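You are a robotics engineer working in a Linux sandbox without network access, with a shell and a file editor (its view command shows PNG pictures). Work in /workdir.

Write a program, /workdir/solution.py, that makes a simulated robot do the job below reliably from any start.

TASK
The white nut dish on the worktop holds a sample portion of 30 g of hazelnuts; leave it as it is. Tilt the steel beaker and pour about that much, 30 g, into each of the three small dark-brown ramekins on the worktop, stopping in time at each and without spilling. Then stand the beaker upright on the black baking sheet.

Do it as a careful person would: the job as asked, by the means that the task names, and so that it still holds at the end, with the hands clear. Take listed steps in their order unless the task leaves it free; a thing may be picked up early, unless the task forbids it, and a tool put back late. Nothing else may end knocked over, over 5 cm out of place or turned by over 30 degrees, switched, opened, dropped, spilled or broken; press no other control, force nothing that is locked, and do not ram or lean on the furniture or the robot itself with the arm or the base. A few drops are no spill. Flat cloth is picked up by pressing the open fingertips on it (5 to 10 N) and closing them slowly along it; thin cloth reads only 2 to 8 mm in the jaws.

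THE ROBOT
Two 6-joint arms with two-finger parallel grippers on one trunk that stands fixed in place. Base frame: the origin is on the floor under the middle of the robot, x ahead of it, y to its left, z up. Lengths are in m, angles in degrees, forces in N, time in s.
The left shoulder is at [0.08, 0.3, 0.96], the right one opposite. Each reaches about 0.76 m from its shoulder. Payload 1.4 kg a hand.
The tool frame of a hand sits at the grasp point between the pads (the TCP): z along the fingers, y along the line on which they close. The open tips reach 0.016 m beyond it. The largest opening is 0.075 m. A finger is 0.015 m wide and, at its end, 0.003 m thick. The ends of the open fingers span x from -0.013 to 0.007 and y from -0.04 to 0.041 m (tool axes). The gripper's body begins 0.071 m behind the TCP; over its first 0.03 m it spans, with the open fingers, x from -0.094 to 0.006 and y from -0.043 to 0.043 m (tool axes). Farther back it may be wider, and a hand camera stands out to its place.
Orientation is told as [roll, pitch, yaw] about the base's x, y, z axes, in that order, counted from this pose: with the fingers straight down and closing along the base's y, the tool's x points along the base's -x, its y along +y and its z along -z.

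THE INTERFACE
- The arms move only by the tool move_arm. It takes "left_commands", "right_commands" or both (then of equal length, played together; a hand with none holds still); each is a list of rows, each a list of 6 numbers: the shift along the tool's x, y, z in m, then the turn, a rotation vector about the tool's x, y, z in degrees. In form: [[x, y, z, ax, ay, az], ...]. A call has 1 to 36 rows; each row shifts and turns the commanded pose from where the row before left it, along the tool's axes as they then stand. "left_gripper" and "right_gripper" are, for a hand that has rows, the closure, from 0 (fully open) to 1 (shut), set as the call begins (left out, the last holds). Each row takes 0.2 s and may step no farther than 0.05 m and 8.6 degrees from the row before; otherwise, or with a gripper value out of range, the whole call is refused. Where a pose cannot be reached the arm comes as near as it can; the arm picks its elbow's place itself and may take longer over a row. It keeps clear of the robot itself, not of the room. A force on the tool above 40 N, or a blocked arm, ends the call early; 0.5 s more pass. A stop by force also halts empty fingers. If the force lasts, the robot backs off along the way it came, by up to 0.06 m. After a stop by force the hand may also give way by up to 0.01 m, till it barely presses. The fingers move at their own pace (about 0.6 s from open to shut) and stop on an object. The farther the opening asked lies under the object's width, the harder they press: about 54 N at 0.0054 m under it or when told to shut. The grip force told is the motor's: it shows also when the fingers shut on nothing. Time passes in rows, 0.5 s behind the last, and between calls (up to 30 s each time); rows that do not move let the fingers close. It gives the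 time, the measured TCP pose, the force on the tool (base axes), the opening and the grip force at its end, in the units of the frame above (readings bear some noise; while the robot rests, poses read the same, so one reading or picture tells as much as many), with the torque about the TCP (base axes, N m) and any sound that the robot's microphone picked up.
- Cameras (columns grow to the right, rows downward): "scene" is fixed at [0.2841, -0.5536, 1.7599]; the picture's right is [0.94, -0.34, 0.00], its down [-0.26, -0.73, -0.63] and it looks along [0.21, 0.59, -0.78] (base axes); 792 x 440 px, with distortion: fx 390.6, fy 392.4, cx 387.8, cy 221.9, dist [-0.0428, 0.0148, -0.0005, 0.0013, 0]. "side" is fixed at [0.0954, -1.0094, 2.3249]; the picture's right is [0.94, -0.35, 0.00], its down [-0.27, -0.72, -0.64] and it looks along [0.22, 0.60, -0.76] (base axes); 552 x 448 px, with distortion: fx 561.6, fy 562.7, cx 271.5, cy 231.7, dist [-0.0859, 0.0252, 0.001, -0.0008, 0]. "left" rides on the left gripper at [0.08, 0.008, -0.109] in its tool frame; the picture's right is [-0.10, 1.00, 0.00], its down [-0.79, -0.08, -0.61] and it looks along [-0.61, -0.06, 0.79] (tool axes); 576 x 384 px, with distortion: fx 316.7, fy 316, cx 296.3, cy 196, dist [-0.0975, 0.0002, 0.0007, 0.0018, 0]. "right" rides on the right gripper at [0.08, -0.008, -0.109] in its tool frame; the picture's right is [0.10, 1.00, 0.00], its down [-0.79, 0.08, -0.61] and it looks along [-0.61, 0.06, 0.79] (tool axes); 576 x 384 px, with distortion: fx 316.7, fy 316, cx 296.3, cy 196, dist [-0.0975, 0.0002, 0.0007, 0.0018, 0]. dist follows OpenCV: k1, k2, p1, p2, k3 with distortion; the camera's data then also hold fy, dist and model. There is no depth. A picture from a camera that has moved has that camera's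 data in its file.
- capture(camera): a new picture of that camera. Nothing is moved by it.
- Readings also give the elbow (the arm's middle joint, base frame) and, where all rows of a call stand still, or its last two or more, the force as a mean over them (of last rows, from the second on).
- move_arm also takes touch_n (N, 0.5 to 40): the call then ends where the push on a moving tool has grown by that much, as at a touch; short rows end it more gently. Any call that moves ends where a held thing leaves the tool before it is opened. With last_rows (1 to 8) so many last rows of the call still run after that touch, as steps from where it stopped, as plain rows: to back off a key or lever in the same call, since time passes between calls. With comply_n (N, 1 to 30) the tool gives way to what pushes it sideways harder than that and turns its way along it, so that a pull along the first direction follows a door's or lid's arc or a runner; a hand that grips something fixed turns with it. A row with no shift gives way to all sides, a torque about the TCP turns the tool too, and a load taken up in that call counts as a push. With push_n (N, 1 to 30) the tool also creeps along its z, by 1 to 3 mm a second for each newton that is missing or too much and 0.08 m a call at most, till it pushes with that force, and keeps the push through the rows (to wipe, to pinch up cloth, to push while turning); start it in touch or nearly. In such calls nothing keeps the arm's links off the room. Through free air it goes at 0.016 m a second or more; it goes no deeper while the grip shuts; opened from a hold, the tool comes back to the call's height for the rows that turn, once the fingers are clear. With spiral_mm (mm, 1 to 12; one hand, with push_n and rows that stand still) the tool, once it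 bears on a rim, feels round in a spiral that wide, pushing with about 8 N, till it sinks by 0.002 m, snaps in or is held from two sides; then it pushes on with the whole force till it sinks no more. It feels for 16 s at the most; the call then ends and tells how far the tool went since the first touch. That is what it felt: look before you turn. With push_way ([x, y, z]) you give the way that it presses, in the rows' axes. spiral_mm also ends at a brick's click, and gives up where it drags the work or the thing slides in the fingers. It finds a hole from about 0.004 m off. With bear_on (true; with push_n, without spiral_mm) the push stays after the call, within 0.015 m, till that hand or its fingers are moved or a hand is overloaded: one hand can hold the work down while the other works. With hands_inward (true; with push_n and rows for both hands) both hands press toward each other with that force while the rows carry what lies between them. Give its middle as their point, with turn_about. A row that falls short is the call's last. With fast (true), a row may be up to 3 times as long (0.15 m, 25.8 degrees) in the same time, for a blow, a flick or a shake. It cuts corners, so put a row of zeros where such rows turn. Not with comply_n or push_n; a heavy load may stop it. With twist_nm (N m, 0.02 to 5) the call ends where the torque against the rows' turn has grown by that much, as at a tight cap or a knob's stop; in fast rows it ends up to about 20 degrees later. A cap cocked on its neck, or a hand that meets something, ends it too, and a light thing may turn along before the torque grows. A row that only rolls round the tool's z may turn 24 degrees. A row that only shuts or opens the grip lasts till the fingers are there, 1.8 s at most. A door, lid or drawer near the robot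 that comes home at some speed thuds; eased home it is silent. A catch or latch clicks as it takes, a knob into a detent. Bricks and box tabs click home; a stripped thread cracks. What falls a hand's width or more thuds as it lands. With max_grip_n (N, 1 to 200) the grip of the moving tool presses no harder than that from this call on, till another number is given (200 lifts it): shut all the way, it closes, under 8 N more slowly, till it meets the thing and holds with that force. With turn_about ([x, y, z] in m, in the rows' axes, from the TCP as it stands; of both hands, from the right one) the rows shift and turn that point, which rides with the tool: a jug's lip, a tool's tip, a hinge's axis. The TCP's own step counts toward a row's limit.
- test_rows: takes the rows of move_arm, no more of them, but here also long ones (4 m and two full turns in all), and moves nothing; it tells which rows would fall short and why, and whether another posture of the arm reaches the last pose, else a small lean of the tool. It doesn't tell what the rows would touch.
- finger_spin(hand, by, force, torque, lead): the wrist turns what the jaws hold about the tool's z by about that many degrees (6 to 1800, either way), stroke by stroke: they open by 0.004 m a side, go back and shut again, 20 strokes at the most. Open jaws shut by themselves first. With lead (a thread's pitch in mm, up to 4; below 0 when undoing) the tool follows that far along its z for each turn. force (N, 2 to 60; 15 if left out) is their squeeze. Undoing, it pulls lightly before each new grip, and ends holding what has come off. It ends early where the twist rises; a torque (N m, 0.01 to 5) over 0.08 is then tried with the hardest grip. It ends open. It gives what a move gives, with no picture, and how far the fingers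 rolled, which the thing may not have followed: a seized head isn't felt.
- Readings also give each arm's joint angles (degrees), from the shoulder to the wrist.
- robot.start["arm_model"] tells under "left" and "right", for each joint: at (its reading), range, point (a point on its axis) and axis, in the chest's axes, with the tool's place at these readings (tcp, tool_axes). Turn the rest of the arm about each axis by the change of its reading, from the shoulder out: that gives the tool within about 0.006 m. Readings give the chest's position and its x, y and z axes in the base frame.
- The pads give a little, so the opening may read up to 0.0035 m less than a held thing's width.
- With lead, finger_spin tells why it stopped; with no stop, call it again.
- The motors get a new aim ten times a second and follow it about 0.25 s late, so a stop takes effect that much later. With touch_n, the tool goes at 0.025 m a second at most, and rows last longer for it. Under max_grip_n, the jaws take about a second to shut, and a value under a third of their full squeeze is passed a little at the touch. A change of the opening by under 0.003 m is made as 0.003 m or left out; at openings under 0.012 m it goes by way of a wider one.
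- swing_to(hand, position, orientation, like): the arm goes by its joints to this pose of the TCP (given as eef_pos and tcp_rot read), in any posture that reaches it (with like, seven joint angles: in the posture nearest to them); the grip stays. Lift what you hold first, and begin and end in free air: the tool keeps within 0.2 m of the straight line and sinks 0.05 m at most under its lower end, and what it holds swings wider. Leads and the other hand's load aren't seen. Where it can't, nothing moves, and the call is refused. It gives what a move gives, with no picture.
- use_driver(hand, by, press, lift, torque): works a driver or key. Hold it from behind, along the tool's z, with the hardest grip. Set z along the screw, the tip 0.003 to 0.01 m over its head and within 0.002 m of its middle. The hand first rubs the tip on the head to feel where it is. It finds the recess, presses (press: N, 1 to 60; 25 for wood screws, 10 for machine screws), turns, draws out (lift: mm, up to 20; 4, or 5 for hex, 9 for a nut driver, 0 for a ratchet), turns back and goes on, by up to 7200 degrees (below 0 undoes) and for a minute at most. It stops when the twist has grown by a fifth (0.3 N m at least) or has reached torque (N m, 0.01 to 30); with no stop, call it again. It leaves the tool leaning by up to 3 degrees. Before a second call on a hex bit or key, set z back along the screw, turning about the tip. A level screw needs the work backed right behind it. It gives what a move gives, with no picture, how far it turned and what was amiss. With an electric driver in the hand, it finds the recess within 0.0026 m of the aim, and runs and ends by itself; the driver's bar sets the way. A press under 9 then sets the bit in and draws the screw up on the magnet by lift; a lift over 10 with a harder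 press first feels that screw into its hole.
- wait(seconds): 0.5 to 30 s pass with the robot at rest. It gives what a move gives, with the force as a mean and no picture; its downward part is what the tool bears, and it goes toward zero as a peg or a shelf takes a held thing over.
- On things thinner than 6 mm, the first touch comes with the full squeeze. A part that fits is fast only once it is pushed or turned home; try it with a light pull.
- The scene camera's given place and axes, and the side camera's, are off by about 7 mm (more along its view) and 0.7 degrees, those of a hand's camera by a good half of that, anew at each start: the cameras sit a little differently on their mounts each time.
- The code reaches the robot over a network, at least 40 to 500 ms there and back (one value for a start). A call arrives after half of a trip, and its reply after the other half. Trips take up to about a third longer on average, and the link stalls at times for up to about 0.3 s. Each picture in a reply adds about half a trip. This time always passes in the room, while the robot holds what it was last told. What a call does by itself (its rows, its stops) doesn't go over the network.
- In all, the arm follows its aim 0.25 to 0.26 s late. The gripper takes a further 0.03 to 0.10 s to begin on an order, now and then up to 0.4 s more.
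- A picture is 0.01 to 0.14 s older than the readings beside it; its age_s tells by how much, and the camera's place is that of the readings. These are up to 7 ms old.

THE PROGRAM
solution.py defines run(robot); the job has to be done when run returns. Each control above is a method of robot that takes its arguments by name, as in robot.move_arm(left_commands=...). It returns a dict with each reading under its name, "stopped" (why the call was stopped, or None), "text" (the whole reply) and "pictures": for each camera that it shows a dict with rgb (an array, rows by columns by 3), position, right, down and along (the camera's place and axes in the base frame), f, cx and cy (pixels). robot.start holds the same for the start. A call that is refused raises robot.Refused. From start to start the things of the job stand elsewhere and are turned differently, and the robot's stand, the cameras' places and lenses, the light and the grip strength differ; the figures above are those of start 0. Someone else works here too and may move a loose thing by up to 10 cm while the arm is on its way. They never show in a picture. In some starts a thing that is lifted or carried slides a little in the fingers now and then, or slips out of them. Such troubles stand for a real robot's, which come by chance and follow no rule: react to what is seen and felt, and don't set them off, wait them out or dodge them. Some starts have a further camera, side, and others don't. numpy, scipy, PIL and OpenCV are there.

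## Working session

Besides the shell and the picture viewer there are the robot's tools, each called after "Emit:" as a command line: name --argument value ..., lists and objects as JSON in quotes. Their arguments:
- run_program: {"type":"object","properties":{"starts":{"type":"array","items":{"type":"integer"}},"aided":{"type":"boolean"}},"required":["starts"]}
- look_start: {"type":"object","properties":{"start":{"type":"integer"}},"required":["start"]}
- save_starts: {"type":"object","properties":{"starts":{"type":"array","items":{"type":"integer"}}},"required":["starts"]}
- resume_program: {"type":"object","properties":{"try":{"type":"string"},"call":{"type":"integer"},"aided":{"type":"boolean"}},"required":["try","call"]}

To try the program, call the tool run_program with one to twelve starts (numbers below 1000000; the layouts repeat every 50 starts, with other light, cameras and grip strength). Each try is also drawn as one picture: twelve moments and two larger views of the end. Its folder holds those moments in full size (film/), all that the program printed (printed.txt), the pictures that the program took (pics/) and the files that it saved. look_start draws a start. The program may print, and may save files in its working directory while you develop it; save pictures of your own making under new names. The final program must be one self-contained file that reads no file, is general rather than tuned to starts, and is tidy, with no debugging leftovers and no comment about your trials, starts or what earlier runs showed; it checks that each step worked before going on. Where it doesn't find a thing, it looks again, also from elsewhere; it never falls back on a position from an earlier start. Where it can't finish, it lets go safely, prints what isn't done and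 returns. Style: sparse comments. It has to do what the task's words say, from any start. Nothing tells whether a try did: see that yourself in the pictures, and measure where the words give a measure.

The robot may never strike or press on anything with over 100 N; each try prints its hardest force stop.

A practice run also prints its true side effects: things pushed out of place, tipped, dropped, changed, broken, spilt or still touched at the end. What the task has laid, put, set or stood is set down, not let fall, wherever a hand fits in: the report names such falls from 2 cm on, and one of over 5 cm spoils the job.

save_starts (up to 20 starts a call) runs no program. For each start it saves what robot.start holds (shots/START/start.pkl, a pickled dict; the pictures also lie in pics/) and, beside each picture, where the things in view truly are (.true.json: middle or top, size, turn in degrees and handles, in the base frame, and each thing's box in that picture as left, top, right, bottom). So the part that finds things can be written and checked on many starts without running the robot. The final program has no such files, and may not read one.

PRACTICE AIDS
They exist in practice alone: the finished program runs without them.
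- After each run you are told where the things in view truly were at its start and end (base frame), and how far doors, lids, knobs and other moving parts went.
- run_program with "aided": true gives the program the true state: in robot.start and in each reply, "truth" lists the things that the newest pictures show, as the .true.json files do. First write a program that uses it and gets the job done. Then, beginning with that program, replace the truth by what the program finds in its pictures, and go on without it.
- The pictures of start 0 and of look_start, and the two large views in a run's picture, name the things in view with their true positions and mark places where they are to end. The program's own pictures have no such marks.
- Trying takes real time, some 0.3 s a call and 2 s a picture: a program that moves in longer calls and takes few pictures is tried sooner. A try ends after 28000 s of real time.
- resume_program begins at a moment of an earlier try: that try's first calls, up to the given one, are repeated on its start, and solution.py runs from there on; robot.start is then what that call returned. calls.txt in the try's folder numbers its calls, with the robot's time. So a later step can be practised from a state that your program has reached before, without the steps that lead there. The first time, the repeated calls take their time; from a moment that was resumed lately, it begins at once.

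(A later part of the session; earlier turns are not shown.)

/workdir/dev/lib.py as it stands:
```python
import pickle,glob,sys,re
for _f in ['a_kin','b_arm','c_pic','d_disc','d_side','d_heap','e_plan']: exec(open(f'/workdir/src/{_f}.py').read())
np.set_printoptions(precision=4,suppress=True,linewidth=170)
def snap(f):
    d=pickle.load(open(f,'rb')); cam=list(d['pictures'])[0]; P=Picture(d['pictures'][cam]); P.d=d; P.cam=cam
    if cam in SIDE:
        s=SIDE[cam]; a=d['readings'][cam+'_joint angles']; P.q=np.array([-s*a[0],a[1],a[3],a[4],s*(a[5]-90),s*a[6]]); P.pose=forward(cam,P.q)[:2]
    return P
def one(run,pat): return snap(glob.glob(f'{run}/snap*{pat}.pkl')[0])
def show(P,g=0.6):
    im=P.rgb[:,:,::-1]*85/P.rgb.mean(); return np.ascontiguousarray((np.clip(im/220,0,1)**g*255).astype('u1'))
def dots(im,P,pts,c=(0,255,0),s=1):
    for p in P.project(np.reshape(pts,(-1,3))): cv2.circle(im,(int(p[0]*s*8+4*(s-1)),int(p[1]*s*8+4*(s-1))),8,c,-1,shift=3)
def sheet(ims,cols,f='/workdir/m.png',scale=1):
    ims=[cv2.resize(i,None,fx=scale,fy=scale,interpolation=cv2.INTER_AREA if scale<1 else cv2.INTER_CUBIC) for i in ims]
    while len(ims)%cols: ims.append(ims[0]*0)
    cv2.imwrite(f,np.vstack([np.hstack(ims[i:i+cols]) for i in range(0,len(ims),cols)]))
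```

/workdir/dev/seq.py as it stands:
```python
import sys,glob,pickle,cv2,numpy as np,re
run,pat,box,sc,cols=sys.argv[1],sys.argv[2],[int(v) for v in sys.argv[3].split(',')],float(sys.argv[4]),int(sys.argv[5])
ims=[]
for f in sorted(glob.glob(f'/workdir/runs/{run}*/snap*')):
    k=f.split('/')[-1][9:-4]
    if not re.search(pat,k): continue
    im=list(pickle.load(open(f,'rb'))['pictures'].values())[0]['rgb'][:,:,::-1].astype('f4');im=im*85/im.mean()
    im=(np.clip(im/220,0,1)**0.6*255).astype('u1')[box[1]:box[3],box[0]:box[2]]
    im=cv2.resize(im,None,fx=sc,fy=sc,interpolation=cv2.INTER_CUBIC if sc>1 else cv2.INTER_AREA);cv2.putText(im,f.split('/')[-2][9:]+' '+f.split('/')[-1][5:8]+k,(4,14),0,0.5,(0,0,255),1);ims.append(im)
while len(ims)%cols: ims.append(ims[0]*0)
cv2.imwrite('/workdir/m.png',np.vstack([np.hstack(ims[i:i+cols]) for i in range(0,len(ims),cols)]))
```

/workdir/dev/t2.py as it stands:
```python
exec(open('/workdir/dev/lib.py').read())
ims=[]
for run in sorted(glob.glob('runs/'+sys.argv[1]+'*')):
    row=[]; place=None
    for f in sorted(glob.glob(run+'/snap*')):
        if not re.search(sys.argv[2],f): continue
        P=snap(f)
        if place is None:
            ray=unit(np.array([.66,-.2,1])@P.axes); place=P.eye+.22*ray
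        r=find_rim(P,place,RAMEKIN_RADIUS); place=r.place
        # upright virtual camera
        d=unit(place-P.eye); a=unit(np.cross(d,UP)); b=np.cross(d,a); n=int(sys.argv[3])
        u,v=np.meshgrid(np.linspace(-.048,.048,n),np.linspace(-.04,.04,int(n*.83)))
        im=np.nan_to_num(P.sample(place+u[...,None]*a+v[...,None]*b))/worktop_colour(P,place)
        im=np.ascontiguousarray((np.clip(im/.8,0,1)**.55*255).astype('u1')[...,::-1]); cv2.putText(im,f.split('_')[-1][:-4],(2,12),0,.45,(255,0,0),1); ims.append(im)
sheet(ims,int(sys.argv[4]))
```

Emit:
run_program --starts '[4,20,6,10,14,16,24,25,28,38,29,32]' --aided true

```text
start 4: the program ran to its end; ended at 341 s after 149 calls; force stops 0; side effects: ramekin tipped; ramekin on the floor; ramekin broken; ramekin broken; spilled 189 ml or g; ramekin was pushed out of place; picture: runs/017_start4/film.png
truly, at the start (base frame, m): steel beaker middle [0.675, -0.162, 0.983], turned 36.0 degrees; ramekin middle [0.427, -0.043, 0.941], turned -33.0 degrees; ramekin middle [0.476, 0.164, 0.941], turned -169.0 degrees; ramekin middle [0.619, 0.039, 0.941], turned 24.0 degrees; small baking sheet middle [0.463, -0.284, 0.929], turned 110.0 degrees; bowl cupboard drawer middle [0.599, 0.25, 0.792], slid to 0.0 (shut 0.0, open 0.41); front right hob knob middle [0.391, 0.66, 0.805], turned to -0.0 degrees (shut 0.0, open 240.0)
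truly, at the end (base frame, m): steel beaker middle [0.466, -0.28, 0.987], turned -18.0 degrees; ramekin middle [0.154, 0.348, 0.021], turned -104.0 degrees; ramekin middle [110.001, 8.507, -59.981], turned -76.0 degrees; ramekin middle [111.018, 8.49, -59.999], turned 65.0 degrees; small baking sheet middle [0.463, -0.284, 0.929], turned 110.0 degrees; bowl cupboard drawer middle [0.599, 0.25, 0.792], slid to 0.0 (shut 0.0, open 0.41); food box cupboard drawer middle [0.6, -0.265, 0.793], slid to 0.0 (shut 0.0, open 0.41)
truly, parts that move: bowl cupboard drawer slides from 0 (shut) to 410 (open) mm: 0 at the start, 0 to 0 on the way, 0 at the end; front right hob knob turns from 0 (shut) to 240 (open) degrees: -0 at the start, -0 to -0 on the way, -0 at the end; food box cupboard drawer slides from 0 (shut) to 410 (open) mm: 0 at the start, 0 to 0 on the way, 0 at the end; switch turns from 0 (shut) to 14 (open) degrees: 0 at the start, 0 to 0 on the way, 0 at the end; lid turns from 0 (shut) to 82 (open) degrees: -0 at the start, -0 to -0 on the way, -0 at the end; back right hob knob turns from 0 (shut) to 240 (open) degrees: -0 at the start, -0 to -0 on the way, -0 at the end
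R shut 0.0634 0.0634
86:2 88:2 90:8 90:7 91:19 91:17 92:16 93:9 94:10 95:15 96:21 97:22 98:18 99:16 100:49 open 0.0632
99:5 99:20 99:21 100:23 101:26 101:50 open 0.0632
100:2 101:13 101:17 101:21 101:22 102:26 102:31 open 0.0632
   !! 100 move_arm None ["right hand out of reach, approached as far as the arm can: row 9 (row 9: the arm would meet the robot's body; "]
   !! 112 move_arm None ['heard: crash']
scatter 1 floor 0.0027
   !! 128 move_arm None ['heard: thud']
scatter 2 lane 0.0055
   !! 147 move_arm None ['heard: crash']
scatter 0 lane 0.0063

start 20: the program ran to its end; ended at 370 s after 148 calls; force stops 0; side effects: ramekin tipped; ramekin on the floor; ramekin broken; spilled 102 ml or g; ramekin was pushed out of place; ramekin was pushed out of place; picture: runs/017_start20/film.png
truly, at the start (base frame, m): steel beaker middle [0.639, -0.066, 0.983], turned -23.0 degrees; ramekin middle [0.458, 0.011, 0.941], turned -83.0 degrees; ramekin middle [0.39, 0.175, 0.941], turned 6.0 degrees; ramekin middle [0.555, 0.148, 0.941], turned -114.0 degrees; small baking sheet middle [0.481, -0.25, 0.929], turned 6.0 degrees; bowl cupboard drawer middle [0.549, 0.3, 0.792], slid to 0.0 (shut 0.0, open 0.41); nut dish middle [0.71, 0.13, 0.943], turned 0.0 degrees
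truly, at the end (base frame, m): steel beaker middle [0.485, -0.25, 0.987], turned -30.0 degrees; ramekin middle [-0.069, 0.739, 0.021], turned 175.0 degrees; ramekin middle [109.964, 8.555, -59.986], turned 130.0 degrees; ramekin middle [-0.062, 0.841, 0.023], turned 109.0 degrees; small baking sheet middle [0.481, -0.25, 0.929], turned 6.0 degrees; bowl cupboard drawer middle [0.549, 0.3, 0.792], slid to 0.0 (shut 0.0, open 0.41); food box cupboard drawer middle [0.55, -0.215, 0.793], slid to 0.0 (shut 0.0, open 0.41); nut dish middle [0.71, 0.13, 0.943], turned 0.0 degrees
truly, parts that move: bowl cupboard drawer slides from 0 (shut) to 410 (open) mm: 0 at the start, 0 to 0 on the way, 0 at the end; food box cupboard drawer slides from 0 (shut) to 410 (open) mm: 0 at the start, 0 to 0 on the way, 0 at the end; switch turns from 0 (shut) to 14 (open) degrees: 0 at the start, 0 to 0 on the way, 0 at the end; lid turns from 0 (shut) to 82 (open) degrees: -0 at the start, -0 to -0 on the way, -0 at the end; front right hob knob turns from 0 (shut) to 240 (open) degrees: -0 at the start, -0 to -0 on the way, -0 at the end
R shut 0.0679 0.0679
86:1 88:6 88:7 89:6 90:9 91:14 91:12 92:19 92:29 open 0.0678
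91:3 91:2 92:5 93:16 93:17 94:22 94:25 94:28 94:29 open 0.0678
93:3 93:4 94:7 94:11 94:11 95:8 96:15 96:19 96:20 97:21 98:29 open 0.0678
   !! 114 move_arm None ['heard: crash']
scatter 1 floor 0.0076
   !! 130 move_arm None ['heard: thud']
scatter 2 lane 0.0069
   !! 146 move_arm None ['heard: thud']
scatter 0 lane 0.0076

start 6: the program ran to its end; ended at 291 s after 151 calls; force stops 0; side effects: ramekin broken; ramekin broken; spilled 86 ml or g; ramekin was pushed out of place; ramekin was dropped, not set down; something was spilt; picture: runs/017_start6/film.png
truly, at the start (base frame, m): steel beaker middle [0.609, -0.034, 0.983], turned -12.0 degrees; ramekin middle [0.464, 0.008, 0.941], turned 52.0 degrees; ramekin middle [0.427, 0.244, 0.941], turned 16.0 degrees; ramekin middle [0.631, 0.121, 0.941], turned -6.0 degrees; small baking sheet middle [0.466, -0.279, 0.929], turned 0.0 degrees; bowl cupboard drawer middle [0.599, 0.25, 0.792], slid to 0.0 (shut 0.0, open 0.41); front right hob knob middle [0.391, 0.66, 0.805], turned to -0.0 degrees (shut 0.0, open 240.0)
truly, at the end (base frame, m): steel beaker middle [0.468, -0.275, 0.987], turned -19.0 degrees; ramekin middle [109.006, 8.502, -59.98], turned 170.0 degrees; ramekin middle [110.005, 8.501, -59.976], turned 108.0 degrees; ramekin middle [0.293, 0.837, 0.023], turned 115.0 degrees; small baking sheet middle [0.466, -0.279, 0.929], turned 0.0 degrees; bowl cupboard drawer middle [0.599, 0.25, 0.792], slid to 0.0 (shut 0.0, open 0.41); food box cupboard drawer middle [0.6, -0.265, 0.793], slid to 0.0 (shut 0.0, open 0.41); nut dish middle [0.76, 0.08, 0.943], turned 0.0 degrees
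truly, parts that move: bowl cupboard drawer slides from 0 (shut) to 410 (open) mm: 0 at the start, 0 to 0 on the way, 0 at the end; front right hob knob turns from 0 (shut) to 240 (open) degrees: -0 at the start, -0 to -0 on the way, -0 at the end; food box cupboard drawer slides from 0 (shut) to 410 (open) mm: 0 at the start, 0 to 0 on the way, 0 at the end; switch turns from 0 (shut) to 14 (open) degrees: 0 at the start, 0 to 0 on the way, 0 at the end; lid turns from 0 (shut) to 82 (open) degrees: -0 at the start, -0 to -0 on the way, -0 at the end; back right hob knob turns from 0 (shut) to 240 (open) degrees: -0 at the start, -0 to -0 on the way, -0 at the end; front left hob knob turns from 0 (shut) to 240 (open) degrees: -0 at the start, -0 to -0 on the way, -0 at the end
X1 shut 0.0671 0.0671
86:0 88:0 90:0 92:1 94:3 95:6 95:3 96:18 96:27 96:26 97:28 98:32 open 0.0645
97:5 97:5 98:10 98:14 98:21 98:21 99:26 99:25 100:29 open 0.0642
99:2 100:2 101:3 102:6 102:9 102:13 102:32 open 0.0642
   !! 115 move_arm None ['heard: crash']
scatter 1 floor 0.0068
   !! 130 move_arm None ['heard: crash']
scatter 2 lane 0.0064
   !! 135 move_arm None ["left hand out of reach, approached as far as the arm can: row 12 (row 12: the arm can't take that pose from th"]
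   !! 141 move_arm None ["left hand out of reach, approached as far as the arm can: row 3 (row 3: the arm can't take that pose from this"]
   !! 143 move_arm None ['left hand out of reach, approached as far as the arm can: row 17 (row 17: joint 4 at its end (1 is at the shou']
   !! 149 move_arm None ['heard: thud, thud']
scatter 0 lane 0.0053

start 10: the program ran to its end; ended at 296 s after 136 calls; force stops 0; side effects: ramekin broken; spilled 92 ml or g; ramekin was pushed out of place; ramekin was pushed out of place; ramekin was dropped, not set down; ramekin was dropped, not set down; picture: runs/017_start10/film.png
truly, at the start (base frame, m): steel beaker middle [0.578, -0.124, 0.983], turned 78.0 degrees; ramekin middle [0.436, 0.014, 0.941], turned 96.0 degrees; ramekin middle [0.446, 0.249, 0.941], turned -140.0 degrees; ramekin middle [0.57, 0.05, 0.941], turned 49.0 degrees; small baking sheet middle [0.395, -0.311, 0.929], turned 85.0 degrees; bowl cupboard drawer middle [0.549, 0.25, 0.792], slid to 0.0 (shut 0.0, open 0.41); front right hob knob middle [0.341, 0.66, 0.805], turned to -0.0 degrees (shut 0.0, open 240.0); food box cupboard drawer middle [0.55, -0.265, 0.793], slid to 0.0 (shut 0.0, open 0.41)
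truly, at the end (base frame, m): steel beaker middle [0.392, -0.313, 0.987], turned 80.0 degrees; ramekin middle [-0.373, 0.802, 0.021], turned -65.0 degrees; ramekin middle [109.954, 8.502, -59.98], turned -29.0 degrees; ramekin middle [0.098, 0.753, 0.021], turned 174.0 degrees; small baking sheet middle [0.395, -0.311, 0.929], turned 85.0 degrees; bowl cupboard drawer middle [0.549, 0.25, 0.792], slid to 0.0 (shut 0.0, open 0.41); food box cupboard drawer middle [0.55, -0.265, 0.793], slid to 0.0 (shut 0.0, open 0.41); nut dish middle [0.71, 0.08, 0.943], turned 0.0 degrees
truly, parts that move: bowl cupboard drawer slides from 0 (shut) to 410 (open) mm: 0 at the start, 0 to 0 on the way, 0 at the end; front right hob knob turns from 0 (shut) to 240 (open) degrees: -0 at the start, -0 to -0 on the way, -0 at the end; food box cupboard drawer slides from 0 (shut) to 410 (open) mm: 0 at the start, 0 to 0 on the way, 0 at the end; switch turns from 0 (shut) to 14 (open) degrees: 0 at the start, 0 to 0 on the way, 0 at the end; lid turns from 0 (shut) to 82 (open) degrees: -0 at the start, -0 to -0 on the way, -0 at the end; back right hob knob turns from 0 (shut) to 240 (open) degrees: -0 at the start, -0 to -0 on the way, -0 at the end
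X1 shut 0.0691 0.0691
86:0 88:7 88:7 89:5 90:8 91:15 91:15 92:27 92:27 93:45 open 0.0688
92:4 92:5 93:11 93:17 93:17 94:21 94:29 open 0.0688
93:3 93:16 93:17 94:22 94:28 open 0.0688
   !! 101 move_arm None ['heard: crash']
scatter 0 floor 0.0061
   !! 115 move_arm None ['heard: thud, thud']
scatter 2 lane 0.0048
   !! 134 move_arm None ['heard: thud']
scatter 1 lane 0.0067

start 14: the program ran to its end; ended at 289 s after 140 calls; force stops 0; side effects: ramekin tipped; ramekin tipped; ramekin on the floor; ramekin on the floor; ramekin broken; spilled 74 ml or g; picture: runs/017_start14/film.png
truly, at the start (base frame, m): steel beaker middle [0.65, -0.1, 0.983], turned 0.0 degrees; ramekin middle [0.518, -0.042, 0.941], turned 32.0 degrees; ramekin middle [0.513, 0.174, 0.941], turned -81.0 degrees; ramekin middle [0.657, 0.015, 0.941], turned 132.0 degrees; small baking sheet middle [0.584, -0.299, 0.93], turned -46.0 degrees; bowl cupboard drawer middle [0.649, 0.3, 0.792], slid to 0.0 (shut 0.0, open 0.41); food box cupboard drawer middle [0.65, -0.215, 0.793], slid to 0.0 (shut 0.0, open 0.41)
truly, at the end (base frame, m): steel beaker middle [0.595, -0.298, 0.988], turned -7.0 degrees; ramekin middle [-0.092, 0.783, 0.021], turned 27.0 degrees; ramekin middle [110.055, 8.552, -59.98], turned 31.0 degrees; ramekin middle [-0.029, 0.452, 0.021], turned 50.0 degrees; small baking sheet middle [0.584, -0.299, 0.93], turned -46.0 degrees; bowl cupboard drawer middle [0.649, 0.3, 0.792], slid to 0.0 (shut 0.0, open 0.41); nut dish middle [0.81, 0.13, 0.943], turned 0.0 degrees
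truly, parts that move: bowl cupboard drawer slides from 0 (shut) to 410 (open) mm: 0 at the start, 0 to 0 on the way, 0 at the end; food box cupboard drawer slides from 0 (shut) to 410 (open) mm: 0 at the start, 0 to 0 on the way, 0 at the end; switch turns from 0 (shut) to 14 (open) degrees: 0 at the start, 0 to 0 on the way, 0 at the end; lid turns from 0 (shut) to 82 (open) degrees: -0 at the start, -0 to -0 on the way, -0 at the end; front right hob knob turns from 0 (shut) to 240 (open) degrees: -0 at the start, -0 to -0 on the way, -0 at the end; back right hob knob turns from 0 (shut) to 240 (open) degrees: -0 at the start, -0 to -0 on the way, -0 at the end; lid turns from 0 (shut) to 82 (open) degrees: -0 at the start, -0 to -0 on the way, -0 at the end
X1 shut 0.0683 0.0683
86:3 86:6 86:6 87:8 88:8 89:7 90:10 91:17 91:26 91:31 open 0.068
90:2 91:2 92:2 93:13 93:14 94:23 94:34 open 0.0681
93:1 94:2 95:3 96:14 96:22 96:30 open 0.068
   !! 92 move_arm None ["right hand out of reach, approached as far as the arm can: row 11 (row 11: the arm would meet the robot's body"]
   !! 103 move_arm None ['heard: crash']
scatter 1 floor 0.0064
   !! 119 move_arm None ['heard: thud']
scatter 2 lane 0.0049
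   !! 138 move_arm None ['heard: thud']
scatter 0 lane 0.0079

start 16: the program ran to its end; ended at 303 s after 143 calls; force stops 0; side effects: ramekin broken; ramekin broken; spilled 105 ml or g; ramekin was pushed out of place; ramekin was dropped, not set down; something was spilt; picture: runs/017_start16/film.png
truly, at the start (base frame, m): steel beaker middle [0.58, -0.158, 0.983], turned 18.0 degrees; ramekin middle [0.524, -0.014, 0.941], turned -108.0 degrees; ramekin middle [0.486, 0.215, 0.941], turned 172.0 degrees; ramekin middle [0.663, 0.036, 0.941], turned -89.0 degrees; small baking sheet middle [0.652, -0.342, 0.93], turned 163.0 degrees; bowl cupboard drawer middle [0.649, 0.25, 0.792], slid to 0.0 (shut 0.0, open 0.41); food box cupboard drawer middle [0.65, -0.265, 0.793], slid to 0.0 (shut 0.0, open 0.41)
truly, at the end (base frame, m): steel beaker middle [0.653, -0.341, 0.988], turned -1.0 degrees; ramekin middle [109.055, 8.503, -59.98], turned 19.0 degrees; ramekin middle [110.056, 8.502, -59.98], turned -82.0 degrees; ramekin middle [-0.134, 0.576, 0.021], turned -115.0 degrees; small baking sheet middle [0.652, -0.342, 0.93], turned 163.0 degrees; bowl cupboard drawer middle [0.649, 0.25, 0.792], slid to 0.0 (shut 0.0, open 0.41)
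truly, parts that move: bowl cupboard drawer slides from 0 (shut) to 410 (open) mm: 0 at the start, 0 to 0 on the way, 0 at the end; food box cupboard drawer slides from 0 (shut) to 410 (open) mm: 0 at the start, 0 to 0 on the way, 0 at the end; switch turns from 0 (shut) to 14 (open) degrees: 0 at the start, 0 to 0 on the way, 0 at the end; lid turns from 0 (shut) to 82 (open) degrees: -0 at the start, -0 to -0 on the way, -0 at the end; front right hob knob turns from 0 (shut) to 240 (open) degrees: -0 at the start, -0 to -0 on the way, -0 at the end; back right hob knob turns from 0 (shut) to 240 (open) degrees: -0 at the start, -0 to -0 on the way, -0 at the end; back left hob knob turns from 0 (shut) to 240 (open) degrees: -0 at the start, -0 to -0 on the way, -0 at the end; front left hob knob turns from 0 (shut) to 240 (open) degrees: -0 at the start, -0 to -0 on the way, -0 at the end
X3 shut 0.0688 0.0688
86:1 88:6 88:16 88:13 89:19 89:20 90:25 90:25 91:24 92:20 93:27 94:36 open 0.0685
93:8 93:13 93:18 93:19 94:20 95:21 96:22 97:29 open 0.0685
96:2 97:22 97:22 98:46 open 0.0685
   !! 95 move_arm None ["right hand out of reach, approached as far as the arm can: row 12 (row 12: the arm would meet the robot's body"]
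   !! 105 move_arm None ['heard: crash']
scatter 1 floor 0.0056
   !! 122 move_arm None ['heard: crash']
scatter 2 lane 0.0037
   !! 141 move_arm None ['heard: thud']
scatter 0 lane 0.0056

start 24: the program crashed; ended at 30 s after 20 calls; force stops 0; side effects: steel beaker is still touched; picture: runs/017_start24/film.png
truly, at the start (base frame, m): steel beaker middle [0.707, -0.115, 0.983], turned -73.0 degrees; ramekin middle [0.503, -0.036, 0.941], turned 69.0 degrees; ramekin middle [0.568, 0.186, 0.941], turned 72.0 degrees; ramekin middle [0.62, 0.036, 0.941], turned 91.0 degrees; small baking sheet middle [0.498, -0.307, 0.929], turned -178.0 degrees; bowl cupboard drawer middle [0.599, 0.25, 0.792], slid to 0.0 (shut 0.0, open 0.41); front right hob knob middle [0.391, 0.66, 0.805], turned to -0.0 degrees (shut 0.0, open 240.0)
truly, at the end (base frame, m): steel beaker middle [0.665, -0.126, 0.988], turned -72.0 degrees; ramekin middle [0.503, -0.036, 0.941], turned 69.0 degrees; ramekin middle [0.568, 0.186, 0.941], turned 72.0 degrees; ramekin middle [0.62, 0.036, 0.941], turned 91.0 degrees; small baking sheet middle [0.498, -0.307, 0.929], turned -178.0 degrees; nut dish middle [0.76, 0.08, 0.943], turned 0.0 degrees; tomato middle [0.923, -0.047, 0.944], turned 0.0 degrees; food box cupboard drawer middle [0.6, -0.265, 0.793], slid to 0.0 (shut 0.0, open 0.41); spotted mug middle [0.86, -0.386, 0.974], turned -130.0 degrees; water bottle middle [1.02, -0.155, 1.046], turned -70.0 degrees; kettle base cord middle [1.027, 0.048, 0.959]; switch middle [0.947, 0.16, 0.954], turned to 0.0 degrees (shut 0.0, open 14.0); bowl cupboard drawer middle [0.599, 0.25, 0.792], slid to 0.0 (shut 0.0, open 0.41); front right hob knob middle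 [0.391, 0.66, 0.805], turned to -0.0 degrees (shut 0.0, open 240.0); glass kettle middle [0.931, 0.235, 1.039], turned -78.0 degrees
truly, parts that move: bowl cupboard drawer slides from 0 (shut) to 410 (open) mm: 0 at the start, 0 to 0 on the way, 0 at the end; front right hob knob turns from 0 (shut) to 240 (open) degrees: -0 at the start, -0 to -0 on the way, -0 at the end; food box cupboard drawer slides from 0 (shut) to 410 (open) mm: 0 at the start, 0 to 0 on the way, 0 at the end; switch turns from 0 (shut) to 14 (open) degrees: 0 at the start, 0 to 0 on the way, 0 at the end; lid turns from 0 (shut) to 82 (open) degrees: -0 at the start, -0 to -0 on the way, -0 at the end
   !! 20 move_arm stopped in row 5 (right hand): the arm was blocked; the commanded pose is now the measured one ['stops so far: 1', 'stopped in row 5 (right hand): the arm was blocked; the commanded pose is now the measured one']
Traceback (most recent call last):
  File "solution.py", line 632, in run
    robot.tag = 'pre'; A.pick(mouth, hd, POURING_GRIP); print(pol, 'shut', A.shut, A.opening)
                       ~~~~~~^^^^^^^^^^^^^^^^^^^^^^^^^
  File "solution.py", line 501, in pick
    self.go(before(0.005, 0.04), before(0.02, 0.08), stride=0.025)
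    ~~~~~~~^^^^^^^^^^^^^^^^^^^^^^^^^^^^^^^^^^^^^^^^^^^^^^^^^^^^^^^
  File "solution.py", line 175, in go
    self.follow(self.way(*postures, **pace), closure)
    ~~~~~~~~~~~^^^^^^^^^^^^^^^^^^^^^^^^^^^^^^^^^^^^^^
  File "solution.py", line 159, in follow
    raise Trouble(f'the {self.hand} arm was stopped: {reply["stopped"]}')
<run_path>.Trouble: the right arm was stopped: stopped in row 5 (right hand): the arm was blocked; the commanded pose is now the measured one

start 25: the program ran to its end; ended at 351 s after 142 calls; force stops 0; side effects: ramekin broken; ramekin broken; spilled 73 ml or g; ramekin was pushed out of place; ramekin was dropped, not set down; something was spilt; picture: runs/017_start25/film.png
truly, at the start (base frame, m): steel beaker middle [0.527, -0.146, 0.983], turned -77.0 degrees; ramekin middle [0.482, 0.0, 0.941], turned -96.0 degrees; ramekin middle [0.506, 0.239, 0.941], turned 147.0 degrees; ramekin middle [0.619, 0.093, 0.941], turned -127.0 degrees; small baking sheet middle [0.545, -0.358, 0.93], turned 90.0 degrees; food box cupboard drawer middle [0.65, -0.265, 0.793], slid to 0.0 (shut 0.0, open 0.41); bowl cupboard drawer middle [0.649, 0.25, 0.792], slid to 0.0 (shut 0.0, open 0.41)
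truly, at the end (base frame, m): steel beaker middle [0.542, -0.352, 0.988], turned -99.0 degrees; ramekin middle [109.054, 8.502, -59.98], turned 31.0 degrees; ramekin middle [110.056, 8.502, -59.98], turned -114.0 degrees; ramekin middle [-0.147, 0.661, 0.029], turned 7.0 degrees; small baking sheet middle [0.545, -0.358, 0.93], turned 90.0 degrees; bowl cupboard drawer middle [0.649, 0.25, 0.792], slid to 0.0 (shut 0.0, open 0.41)
truly, parts that move: food box cupboard drawer slides from 0 (shut) to 410 (open) mm: 0 at the start, 0 to 0 on the way, 0 at the end; bowl cupboard drawer slides from 0 (shut) to 410 (open) mm: 0 at the start, 0 to 0 on the way, 0 at the end; lid turns from 0 (shut) to 82 (open) degrees: -0 at the start, -0 to -0 on the way, -0 at the end; switch turns from 0 (shut) to 14 (open) degrees: 0 at the start, 0 to 0 on the way, 0 at the end; back left hob knob turns from 0 (shut) to 240 (open) degrees: -0 at the start, -0 to -0 on the way, -0 at the end; front right hob knob turns from 0 (shut) to 240 (open) degrees: -0 at the start, -0 to -0 on the way, -0 at the end; back right hob knob turns from 0 (shut) to 240 (open) degrees: -0 at the start, -0 to -0 on the way, -0 at the end
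X3 shut 0.0688 0.0688
86:0 88:0 90:3 90:15 90:16 91:17 92:27 92:32 open 0.0684
91:7 91:11 91:14 91:13 92:33 open 0.0684
91:1 92:7 92:10 92:11 93:10 94:19 94:24 94:25 95:25 96:29 open 0.0688
   !! 94 move_arm None ["right hand out of reach, approached as far as the arm can: row 10 (row 10: the arm would meet the robot's body"]
   !! 106 move_arm None ['heard: crash']
scatter 0 floor 0.0065
   !! 123 move_arm None ['heard: crash']
scatter 2 lane 0.0065
   !! 140 move_arm None ['heard: thud']
scatter 1 lane 0.0053

start 28: the program ran to its end; ended at 344 s after 144 calls; force stops 0; side effects: ramekin tipped; ramekin on the floor; ramekin broken; spilled 86 ml or g; ramekin was pushed out of place; ramekin was pushed out of place; picture: runs/017_start28/film.png
truly, at the start (base frame, m): steel beaker middle [0.598, -0.08, 0.983], turned -40.0 degrees; ramekin middle [0.473, -0.063, 0.941], turned -123.0 degrees; ramekin middle [0.516, 0.12, 0.941], turned 103.0 degrees; ramekin middle [0.634, 0.077, 0.941], turned -98.0 degrees; small baking sheet middle [0.56, -0.331, 0.93], turned -104.0 degrees; food box cupboard drawer middle [0.6, -0.265, 0.793], slid to 0.0 (shut 0.0, open 0.41); bowl cupboard drawer middle [0.599, 0.25, 0.792], slid to 0.0 (shut 0.0, open 0.41)
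truly, at the end (base frame, m): steel beaker middle [0.57, -0.328, 0.988], turned -73.0 degrees; ramekin middle [-0.36, 0.752, 0.021], turned -43.0 degrees; ramekin middle [110.005, 8.502, -59.98], turned -140.0 degrees; ramekin middle [-0.053, 0.754, 0.021], turned 174.0 degrees; small baking sheet middle [0.56, -0.331, 0.93], turned -104.0 degrees; bowl cupboard drawer middle [0.599, 0.25, 0.792], slid to 0.0 (shut 0.0, open 0.41); food box cupboard drawer middle [0.6, -0.265, 0.793], slid to 0.0 (shut 0.0, open 0.41); nut dish middle [0.76, 0.08, 0.943], turned 0.0 degrees
truly, parts that move: food box cupboard drawer slides from 0 (shut) to 410 (open) mm: 0 at the start, 0 to 0 on the way, 0 at the end; bowl cupboard drawer slides from 0 (shut) to 410 (open) mm: 0 at the start, 0 to 0 on the way, 0 at the end; lid turns from 0 (shut) to 82 (open) degrees: -0 at the start, -0 to -0 on the way, -0 at the end; back right hob knob turns from 0 (shut) to 240 (open) degrees: -0 at the start, -0 to -0 on the way, -0 at the end; switch turns from 0 (shut) to 14 (open) degrees: 0 at the start, 0 to 0 on the way, 0 at the end
S shut 0.0673 0.0673
86:0 88:0 90:1 92:7 92:13 92:13 93:21 93:24 93:33 open 0.0646
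92:1 93:1 94:6 94:6 95:6 96:12 96:28 96:36 open 0.0645
95:1 96:3 97:8 97:8 98:16 98:20 98:38 open 0.0645
   !! 97 move_arm None ["right hand out of reach, approached as far as the arm can: row 10 (row 10: the arm would meet the robot's body"]
   !! 108 move_arm None ['heard: crash']
scatter 1 floor 0.0072
   !! 123 move_arm None ['heard: thud, thud']
scatter 2 lane 0.0046
   !! 142 move_arm None ['heard: thud']
scatter 0 lane 0.0055

start 38: the program ran to its end; ended at 304 s after 145 calls; force stops 0; side effects: ramekin tipped; ramekin on the floor; ramekin broken; ramekin broken; spilled 106 ml or g; ramekin was pushed out of place; picture: runs/017_start38/film.png
truly, at the start (base frame, m): steel beaker middle [0.662, -0.103, 0.983], turned 0.0 degrees; ramekin middle [0.535, -0.03, 0.941], turned -5.0 degrees; ramekin middle [0.495, 0.224, 0.941], turned -17.0 degrees; ramekin middle [0.612, 0.091, 0.941], turned 4.0 degrees; small baking sheet middle [0.507, -0.354, 0.93], turned 154.0 degrees; food box cupboard drawer middle [0.6, -0.265, 0.793], slid to 0.0 (shut 0.0, open 0.41); bowl cupboard drawer middle [0.599, 0.25, 0.792], slid to 0.0 (shut 0.0, open 0.41)
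truly, at the end (base frame, m): steel beaker middle [0.508, -0.349, 0.988], turned -26.0 degrees; ramekin middle [109.0, 8.517, -60.011], turned 125.0 degrees; ramekin middle [110.004, 8.502, -59.976], turned 90.0 degrees; ramekin middle [0.016, 0.733, 0.027], turned 158.0 degrees; small baking sheet middle [0.507, -0.354, 0.93], turned 154.0 degrees; bowl cupboard drawer middle [0.599, 0.25, 0.792], slid to 0.0 (shut 0.0, open 0.41); nut dish middle [0.76, 0.08, 0.943], turned 0.0 degrees; food box cupboard drawer middle [0.6, -0.265, 0.793], slid to 0.0 (shut 0.0, open 0.41)
truly, parts that move: food box cupboard drawer slides from 0 (shut) to 410 (open) mm: 0 at the start, 0 to 0 on the way, 0 at the end; bowl cupboard drawer slides from 0 (shut) to 410 (open) mm: 0 at the start, 0 to 0 on the way, 0 at the end; switch turns from 0 (shut) to 14 (open) degrees: 0 at the start, 0 to 0 on the way, 0 at the end; lid turns from 0 (shut) to 82 (open) degrees: -0 at the start, -0 to -0 on the way, -0 at the end; front left hob knob turns from 0 (shut) to 240 (open) degrees: -0 at the start, -0 to -0 on the way, -0 at the end; back right hob knob turns from 0 (shut) to 240 (open) degrees: -0 at the start, -0 to -0 on the way, -0 at the end
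S shut 0.0642 0.0642
86:2 88:2 90:8 90:17 90:15 91:17 92:18 93:25 93:35 open 0.064
92:3 92:3 93:7 93:12 93:14 94:32 open 0.064
93:6 93:5 94:5 95:16 95:15 96:17 97:24 97:22 98:33 open 0.0638
   !! 97 move_arm None ["right hand out of reach, approached as far as the arm can: row 9 (row 9: the arm would meet the robot's body; "]
   !! 110 move_arm None ['heard: crash']
scatter 0 floor 0.0046
   !! 127 move_arm None ['heard: crash']
scatter 2 lane 0.0054
   !! 143 move_arm None ['heard: thud']
scatter 1 lane 0.0025

start 29: the program crashed; ended at 24 s after 17 calls; force stops 0; side effects: none; picture: runs/017_start29/film.png
truly, at the start (base frame, m): steel beaker middle [0.613, -0.208, 0.983], turned 23.0 degrees; ramekin middle [0.567, -0.076, 0.941], turned 12.0 degrees; ramekin middle [0.56, 0.126, 0.941], turned 90.0 degrees; ramekin middle [0.688, 0.061, 0.941], turned 92.0 degrees; small baking sheet middle [0.59, -0.414, 0.929], turned 2.0 degrees; front right hob knob middle [0.441, 0.61, 0.805], turned to -0.0 degrees (shut 0.0, open 240.0); food box cupboard drawer middle [0.65, -0.315, 0.793], slid to 0.0 (shut 0.0, open 0.41); bowl cupboard drawer middle [0.649, 0.2, 0.792], slid to 0.0 (shut 0.0, open 0.41)
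truly, at the end (base frame, m): steel beaker middle [0.634, -0.196, 0.983], turned 30.0 degrees; ramekin middle [0.567, -0.076, 0.941], turned 12.0 degrees; ramekin middle [0.56, 0.126, 0.941], turned 90.0 degrees; ramekin middle [0.688, 0.061, 0.941], turned 92.0 degrees; small baking sheet middle [0.59, -0.414, 0.929], turned 2.0 degrees; nut dish middle [0.81, 0.03, 0.943], turned 0.0 degrees; food box cupboard drawer middle [0.65, -0.315, 0.793], slid to 0.0 (shut 0.0, open 0.41); sticky note middle [0.69, -0.085, 1.505], turned -90.0 degrees; spotted mug middle [0.91, -0.436, 0.974], turned -130.0 degrees; front right hob knob middle [0.441, 0.61, 0.805], turned to -0.0 degrees (shut 0.0, open 240.0); tomato middle [0.973, -0.097, 0.944], turned 0.0 degrees
truly, parts that move: front right hob knob turns from 0 (shut) to 240 (open) degrees: -0 at the start, -0 to -0 on the way, -0 at the end; food box cupboard drawer slides from 0 (shut) to 410 (open) mm: 0 at the start, 0 to 0 on the way, 0 at the end; bowl cupboard drawer slides from 0 (shut) to 410 (open) mm: 0 at the start, 0 to 0 on the way, 0 at the end
   !! 17 move_arm stopped in row 5 (right hand): the held thing left the tool; the commanded pose is now the measured one ['stopped in row 5 (right hand): the held thing left the tool; the commanded pose is now the measured one']
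Traceback (most recent call last):
  File "solution.py", line 632, in run
    robot.tag = 'pre'; A.pick(mouth, hd, POURING_GRIP); print(pol, 'shut', A.shut, A.opening)
                       ~~~~~~^^^^^^^^^^^^^^^^^^^^^^^^^
  File "solution.py", line 501, in pick
    self.go(before(0.005, 0.04), before(0.02, 0.08), stride=0.025)
    ~~~~~~~^^^^^^^^^^^^^^^^^^^^^^^^^^^^^^^^^^^^^^^^^^^^^^^^^^^^^^^
  File "solution.py", line 175, in go
    self.follow(self.way(*postures, **pace), closure)
    ~~~~~~~~~~~^^^^^^^^^^^^^^^^^^^^^^^^^^^^^^^^^^^^^^
  File "solution.py", line 159, in follow
    raise Trouble(f'the {self.hand} arm was stopped: {reply["stopped"]}')
<run_path>.Trouble: the right arm was stopped: stopped in row 5 (right hand): the held thing left the tool; the commanded pose is now the measured one

start 32: the program ran to its end; ended at 338 s after 147 calls; force stops 0; side effects: ramekin tipped; ramekin on the floor; ramekin broken; ramekin broken; spilled 73 ml or g; ramekin was pushed out of place; picture: runs/017_start32/film.png
truly, at the start (base frame, m): steel beaker middle [0.649, -0.134, 0.983], turned -63.0 degrees; ramekin middle [0.496, 0.005, 0.941], turned -98.0 degrees; ramekin middle [0.489, 0.219, 0.941], turned -81.0 degrees; ramekin middle [0.622, 0.157, 0.941], turned -166.0 degrees; small baking sheet middle [0.462, -0.255, 0.929], turned 3.0 degrees; bowl cupboard drawer middle [0.599, 0.35, 0.792], slid to 0.0 (shut 0.0, open 0.41)
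truly, at the end (base frame, m): steel beaker middle [0.497, -0.251, 0.987], turned -63.0 degrees; ramekin middle [109.004, 8.6, -59.98], turned 55.0 degrees; ramekin middle [110.008, 8.603, -59.981], turned -5.0 degrees; ramekin middle [-0.014, 0.728, 0.026], turned -83.0 degrees; small baking sheet middle [0.462, -0.255, 0.929], turned 3.0 degrees; bowl cupboard drawer middle [0.599, 0.35, 0.792], slid to 0.0 (shut 0.0, open 0.41); nut dish middle [0.76, 0.18, 0.943], turned 0.0 degrees; food box cupboard drawer middle [0.6, -0.165, 0.793], slid to 0.0 (shut 0.0, open 0.41)
truly, parts that move: bowl cupboard drawer slides from 0 (shut) to 410 (open) mm: 0 at the start, 0 to 0 on the way, 0 at the end; food box cupboard drawer slides from 0 (shut) to 410 (open) mm: 0 at the start, 0 to 0 on the way, 0 at the end; lid turns from 0 (shut) to 82 (open) degrees: -0 at the start, -0 to -0 on the way, -0 at the end; front right hob knob turns from 0 (shut) to 240 (open) degrees: -0 at the start, -0 to -0 on the way, -0 at the end; switch turns from 0 (shut) to 14 (open) degrees: 0 at the start, 0 to 0 on the way, 0 at the end
XB shut 0.0678 0.0678
86:0 88:2 90:5 90:5 91:20 91:20 92:17 93:30 open 0.063
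92:3 92:4 93:7 93:6 94:8 95:11 95:11 96:12 97:16 97:13 98:16 99:18 100:24 100:24 101:33 open 0.0621
100:9 100:15 100:29 open 0.0618
   !! 111 move_arm None ['heard: crash']
scatter 1 floor 0.0058
   !! 126 move_arm None ['heard: crash']
scatter 2 lane 0.0067
   !! 145 move_arm None ['heard: thud']
scatter 0 lane 0.0042
```

```bash
cd /workdir; python dev/seq.py '017' 'count' 0,0,576,384 0.55 5 && echo ok; ls runs/008* runs/009* | head -30; head -40 runs/008*/printed.txt | cut -c1-150
```

```text
ok
runs/008_start0:
calls.txt
film
film.png
pics
printed.txt
snap_001_left_60.pkl
snap_002_left_62.pkl
snap_003_left_64.pkl
snap_004_left_66.pkl
snap_005_left_68.pkl
snap_006_left_70.pkl
snap_007_left_72.pkl
snap_008_left_74.pkl
snap_009_left_76.pkl
snap_010_left_78.pkl
snap_011_left_80.pkl
snap_012_left_82.pkl
snap_013_left_84.pkl
snap_014_left_86.pkl
snap_015_left_88.pkl
snap_016_left_90.pkl
snap_017_left_90-0.pkl
snap_018_left_90-1.pkl
snap_019_left_90-2.pkl
snap_020_left_90-3.pkl
snap_021_left_90-4.pkl
snap_022_left_90-5.pkl
snap_023_left_90-6.pkl
snap_024_left_90-7.pkl
move right 3 real 4.9 clock 34.6 stop None err mm [ -7.0599  -1.9443 -29.0729] deg [-1.1602  5.1545 -0.5266] F [-12.4, -1.5, -7.5] open 0.0616 []
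   dq [-0.19  0.11  0.27  0.67  0.2   0.3 ] dp [-0.8 -2.1 -4.9] []
move right 12 real 13.0 clock 37.9 stop None err mm [ -6.9968  -1.7996 -23.3558] deg [-0.4294  5.1708  0.5442] F [2.4, -0.5, 1.5] open 0.0616 []
   dq [ 0.07  0.   -0.27  0.8   0.39 -0.04] dp [-0.7  1.1 -0.5] []
move left 21 real 12.8 clock 44.2 stop None err mm [ 0.0685 -1.8578 -7.0552] deg [-0.3331  1.2842 -0.3025] F [-2.0, -1.5, -3.3] open 0.0749 []
   dq [-0.1  0.2  0.   0.   0.3  0.1] dp [ 1.  -0.6 -1.5] []
move left 19 real 12.3 clock 49.1 stop None err mm [-1.5586 -0.1683  5.7541] deg [-0.1271 -0.496   0.1007] F [0.0, -0.7, 1.8] open 0.0749 []
   dq [-0.1  0.4  0.  -0.3 -0.2 -0.1] dp [ 1.3 -1.2 -1.8] []
move left 10 real 6.6 clock 52.0 stop None err mm [-1.8259  3.0922 -0.5054] deg [0.2169 0.66   0.6631] F [-5.8, 1.9, 0.2] open 0.0749 []
   dq [-0.2 -0.2  0.6 -0.2  0.1 -0.1] dp [-2.1 -1.1 -2. ] []
62 54.0 61.7 [60] []
64 56.1 63.8 [62] []
66 58.1 65.9 [64] []
68 60.2 67.6 [66] []
70 62.2 69.6 [68] []
72 64.2 71.6 [70] []
74 66.2 73.7 [72] []
76 68.2 75.8 [74] []
78 70.3 77.5 [76] []
80 72.3 79.7 [78] []
82 74.3 81.6 [80] []
84 76.3 83.7 [82] []
86 78.5 85.8 [84] []
88 80.6 87.6 [86] []
90 82.7 89.8 [88] [127101, 88085, 155, 152, 14582, 150, 122929, 123, 4773, 2043, 13982, 120131, 68, 120275, 120713, 132519, 23258, 117, 36630, 84554, 
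91 101.5 90.5 [89] [164, 129, 277, 127323, 2963, 101, 135218, 61004, 16533, 1266, 55517, 131764, 26]
92 112.3 92.1 [90] [200, 31170, 9497, 23132, 86786, 47345, 54038, 190, 25]
93 120.4 92.7 [91] [131531, 30, 3884, 5]
94 125.0 93.6 [92] [98, 112621, 90174, 21]
95 129.8 94.4 [93] [11082, 4992, 55, 235, 45305, 128162, 24]
96 136.5 95.4 [94] [54249, 48042, 110, 36110, 302, 67, 81241, 113767, 55, 60491, 45336, 8798, 191, 125, 687, 72, 14399, 29]
97 150.5 96.4 [95] [9]
98 153.2 97.5 [96] [46, 150, 27813, 44119, 35005, 22744, 84, 64841, 127633, 98191, 136278, 136732, 50882, 139, 100, 50175, 28184, 6246, 7355, 100073, 
99 172.2 98.6 [97] [125073, 4986, 17333, 381, 6]
100 177.6 99.4 [98] [100796, 8776, 6359, 12133, 47581, 100975, 72478, 595, 205, 111378, 163, 70792, 125058, 94410, 43967, 84, 109489, 44360, 80, 95, 1
101 196.4 100.6 [99] [4860, 408, 237, 20932, 107855, 154, 112735, 262, 44590, 369, 337, 18677, 140823, 19]
102 207.7 101.6 [100] [64430, 58524, 6954, 117253, 103334, 97822, 109958, 29001, 50258, 213, 122142, 139012, 90939, 187, 117175, 12581, 558, 43793, 12
103 226.6 102.6 [101] [4731, 88205, 94623, 121343, 119140, 40805, 21158, 87478, 326, 135, 47393, 132689, 132082, 359, 1874, 128045, 89617, 24544, 1473
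104 245.7 103.5 [102] [1195, 160, 64, 104302, 108806, 0]
105 251.7 104.3 [103] [122904, 65136, 35, 1543, 15]
```

View /workdir/m.png

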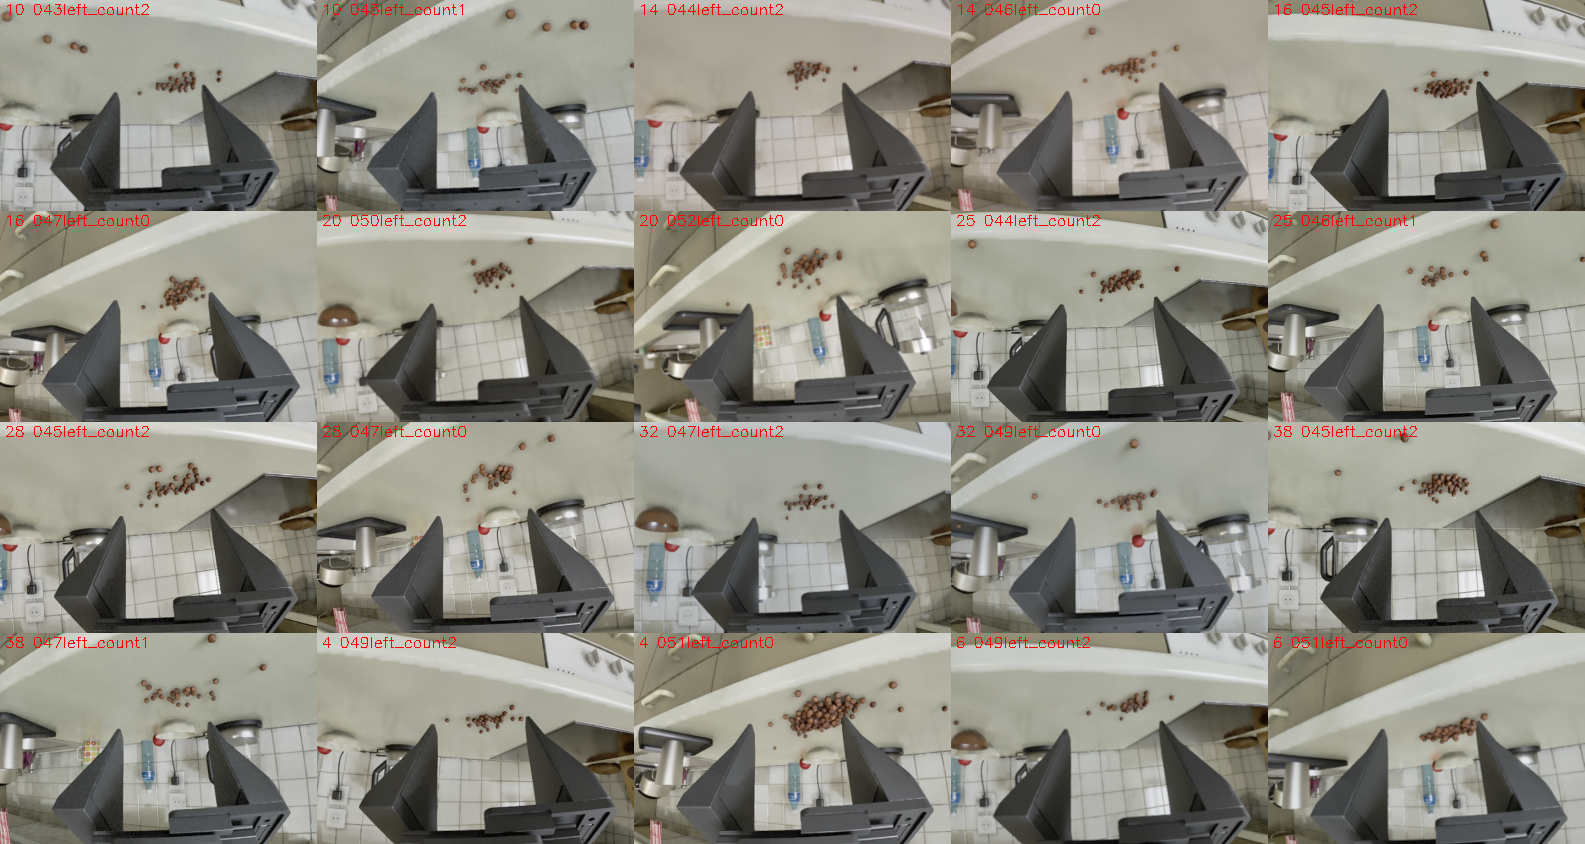

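```bash
cd /workdir; grep -h "^W" runs/007*/printed.txt | cut -c1-220; python dev/t2.py '017_start4' '_0_|1_t|1_emp' 190 8 && echo ok
```

```text
W 1 [1] mean 4.033 half 0.57 sd 0.110 0.137 pair sd 0.083 tau 0.416 [4.6 3.4 4.7 3.3 4.4 3.5 4.7 3.4 4.6 3.7 4.6 3.5] 48.5
W 2 [1] mean 3.658 half 0.61 sd 0.197 0.217 pair sd 0.110 tau 0.292 [3.9 3.2 4.5 3.1 4.3 3.1 4.3 2.9 4.3 3.3 4.3 2.7] 65.1
W 4 [1] mean 3.908 half 0.46 sd 0.350 0.315 pair sd 0.262 tau 0.707 [4.5 3.7 4.8 3.7 4.2 3.6 4.6 3.6 3.8 3.  4.3 3.1] 81.3
W 1.5 [0, 1] mean 3.850 half 0.65 sd 0.237 0.228 pair sd 0.178 tau 1.002 [4.6 3.  4.4 3.1 4.8 3.6 4.6 3.  4.1 3.3 4.5 3.2] 100.0
W 3 [-0.33, 0.33, 1] mean 3.883 half 0.68 sd 0.418 0.126 pair sd 0.202 tau 1.130 [4.6 3.1 4.7 3.1 5.1 3.1 3.9 3.2 4.3 3.4 4.8 3.3] 121.1
W 1.5 [-0.6, -0.2, 0.2, 0.6, 1] mean 3.800 half 0.55 sd 0.207 0.327 pair sd 0.168 tau 0.492 [4.4 3.5 4.1 3.6 4.7 3.  4.4 3.5 4.3 3.1 4.2 2.8] 146.9
W 0.7 [1] mean 3.783 half 0.47 sd 0.259 0.293 pair sd 0.235 tau 0.490 [4.5 3.8 4.6 3.3 4.2 3.3 4.2 3.2 4.1 2.9 3.9 3.4] 163.3Traceback (most recent call last):
  File "/workdir/dev/t2.py", line 10, in <module>
    r=find_rim(P,place,RAMEKIN_RADIUS); place=r.place
                                              ^^^^^^^
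AttributeError: 'NoneType' object has no attribute 'place'
```

```bash
cd /workdir; python dev/seq.py '017_start4' '_0_|1_t|1_emp' 380,0,576,260 1.0 8 && echo ok
```

```text
ok
```

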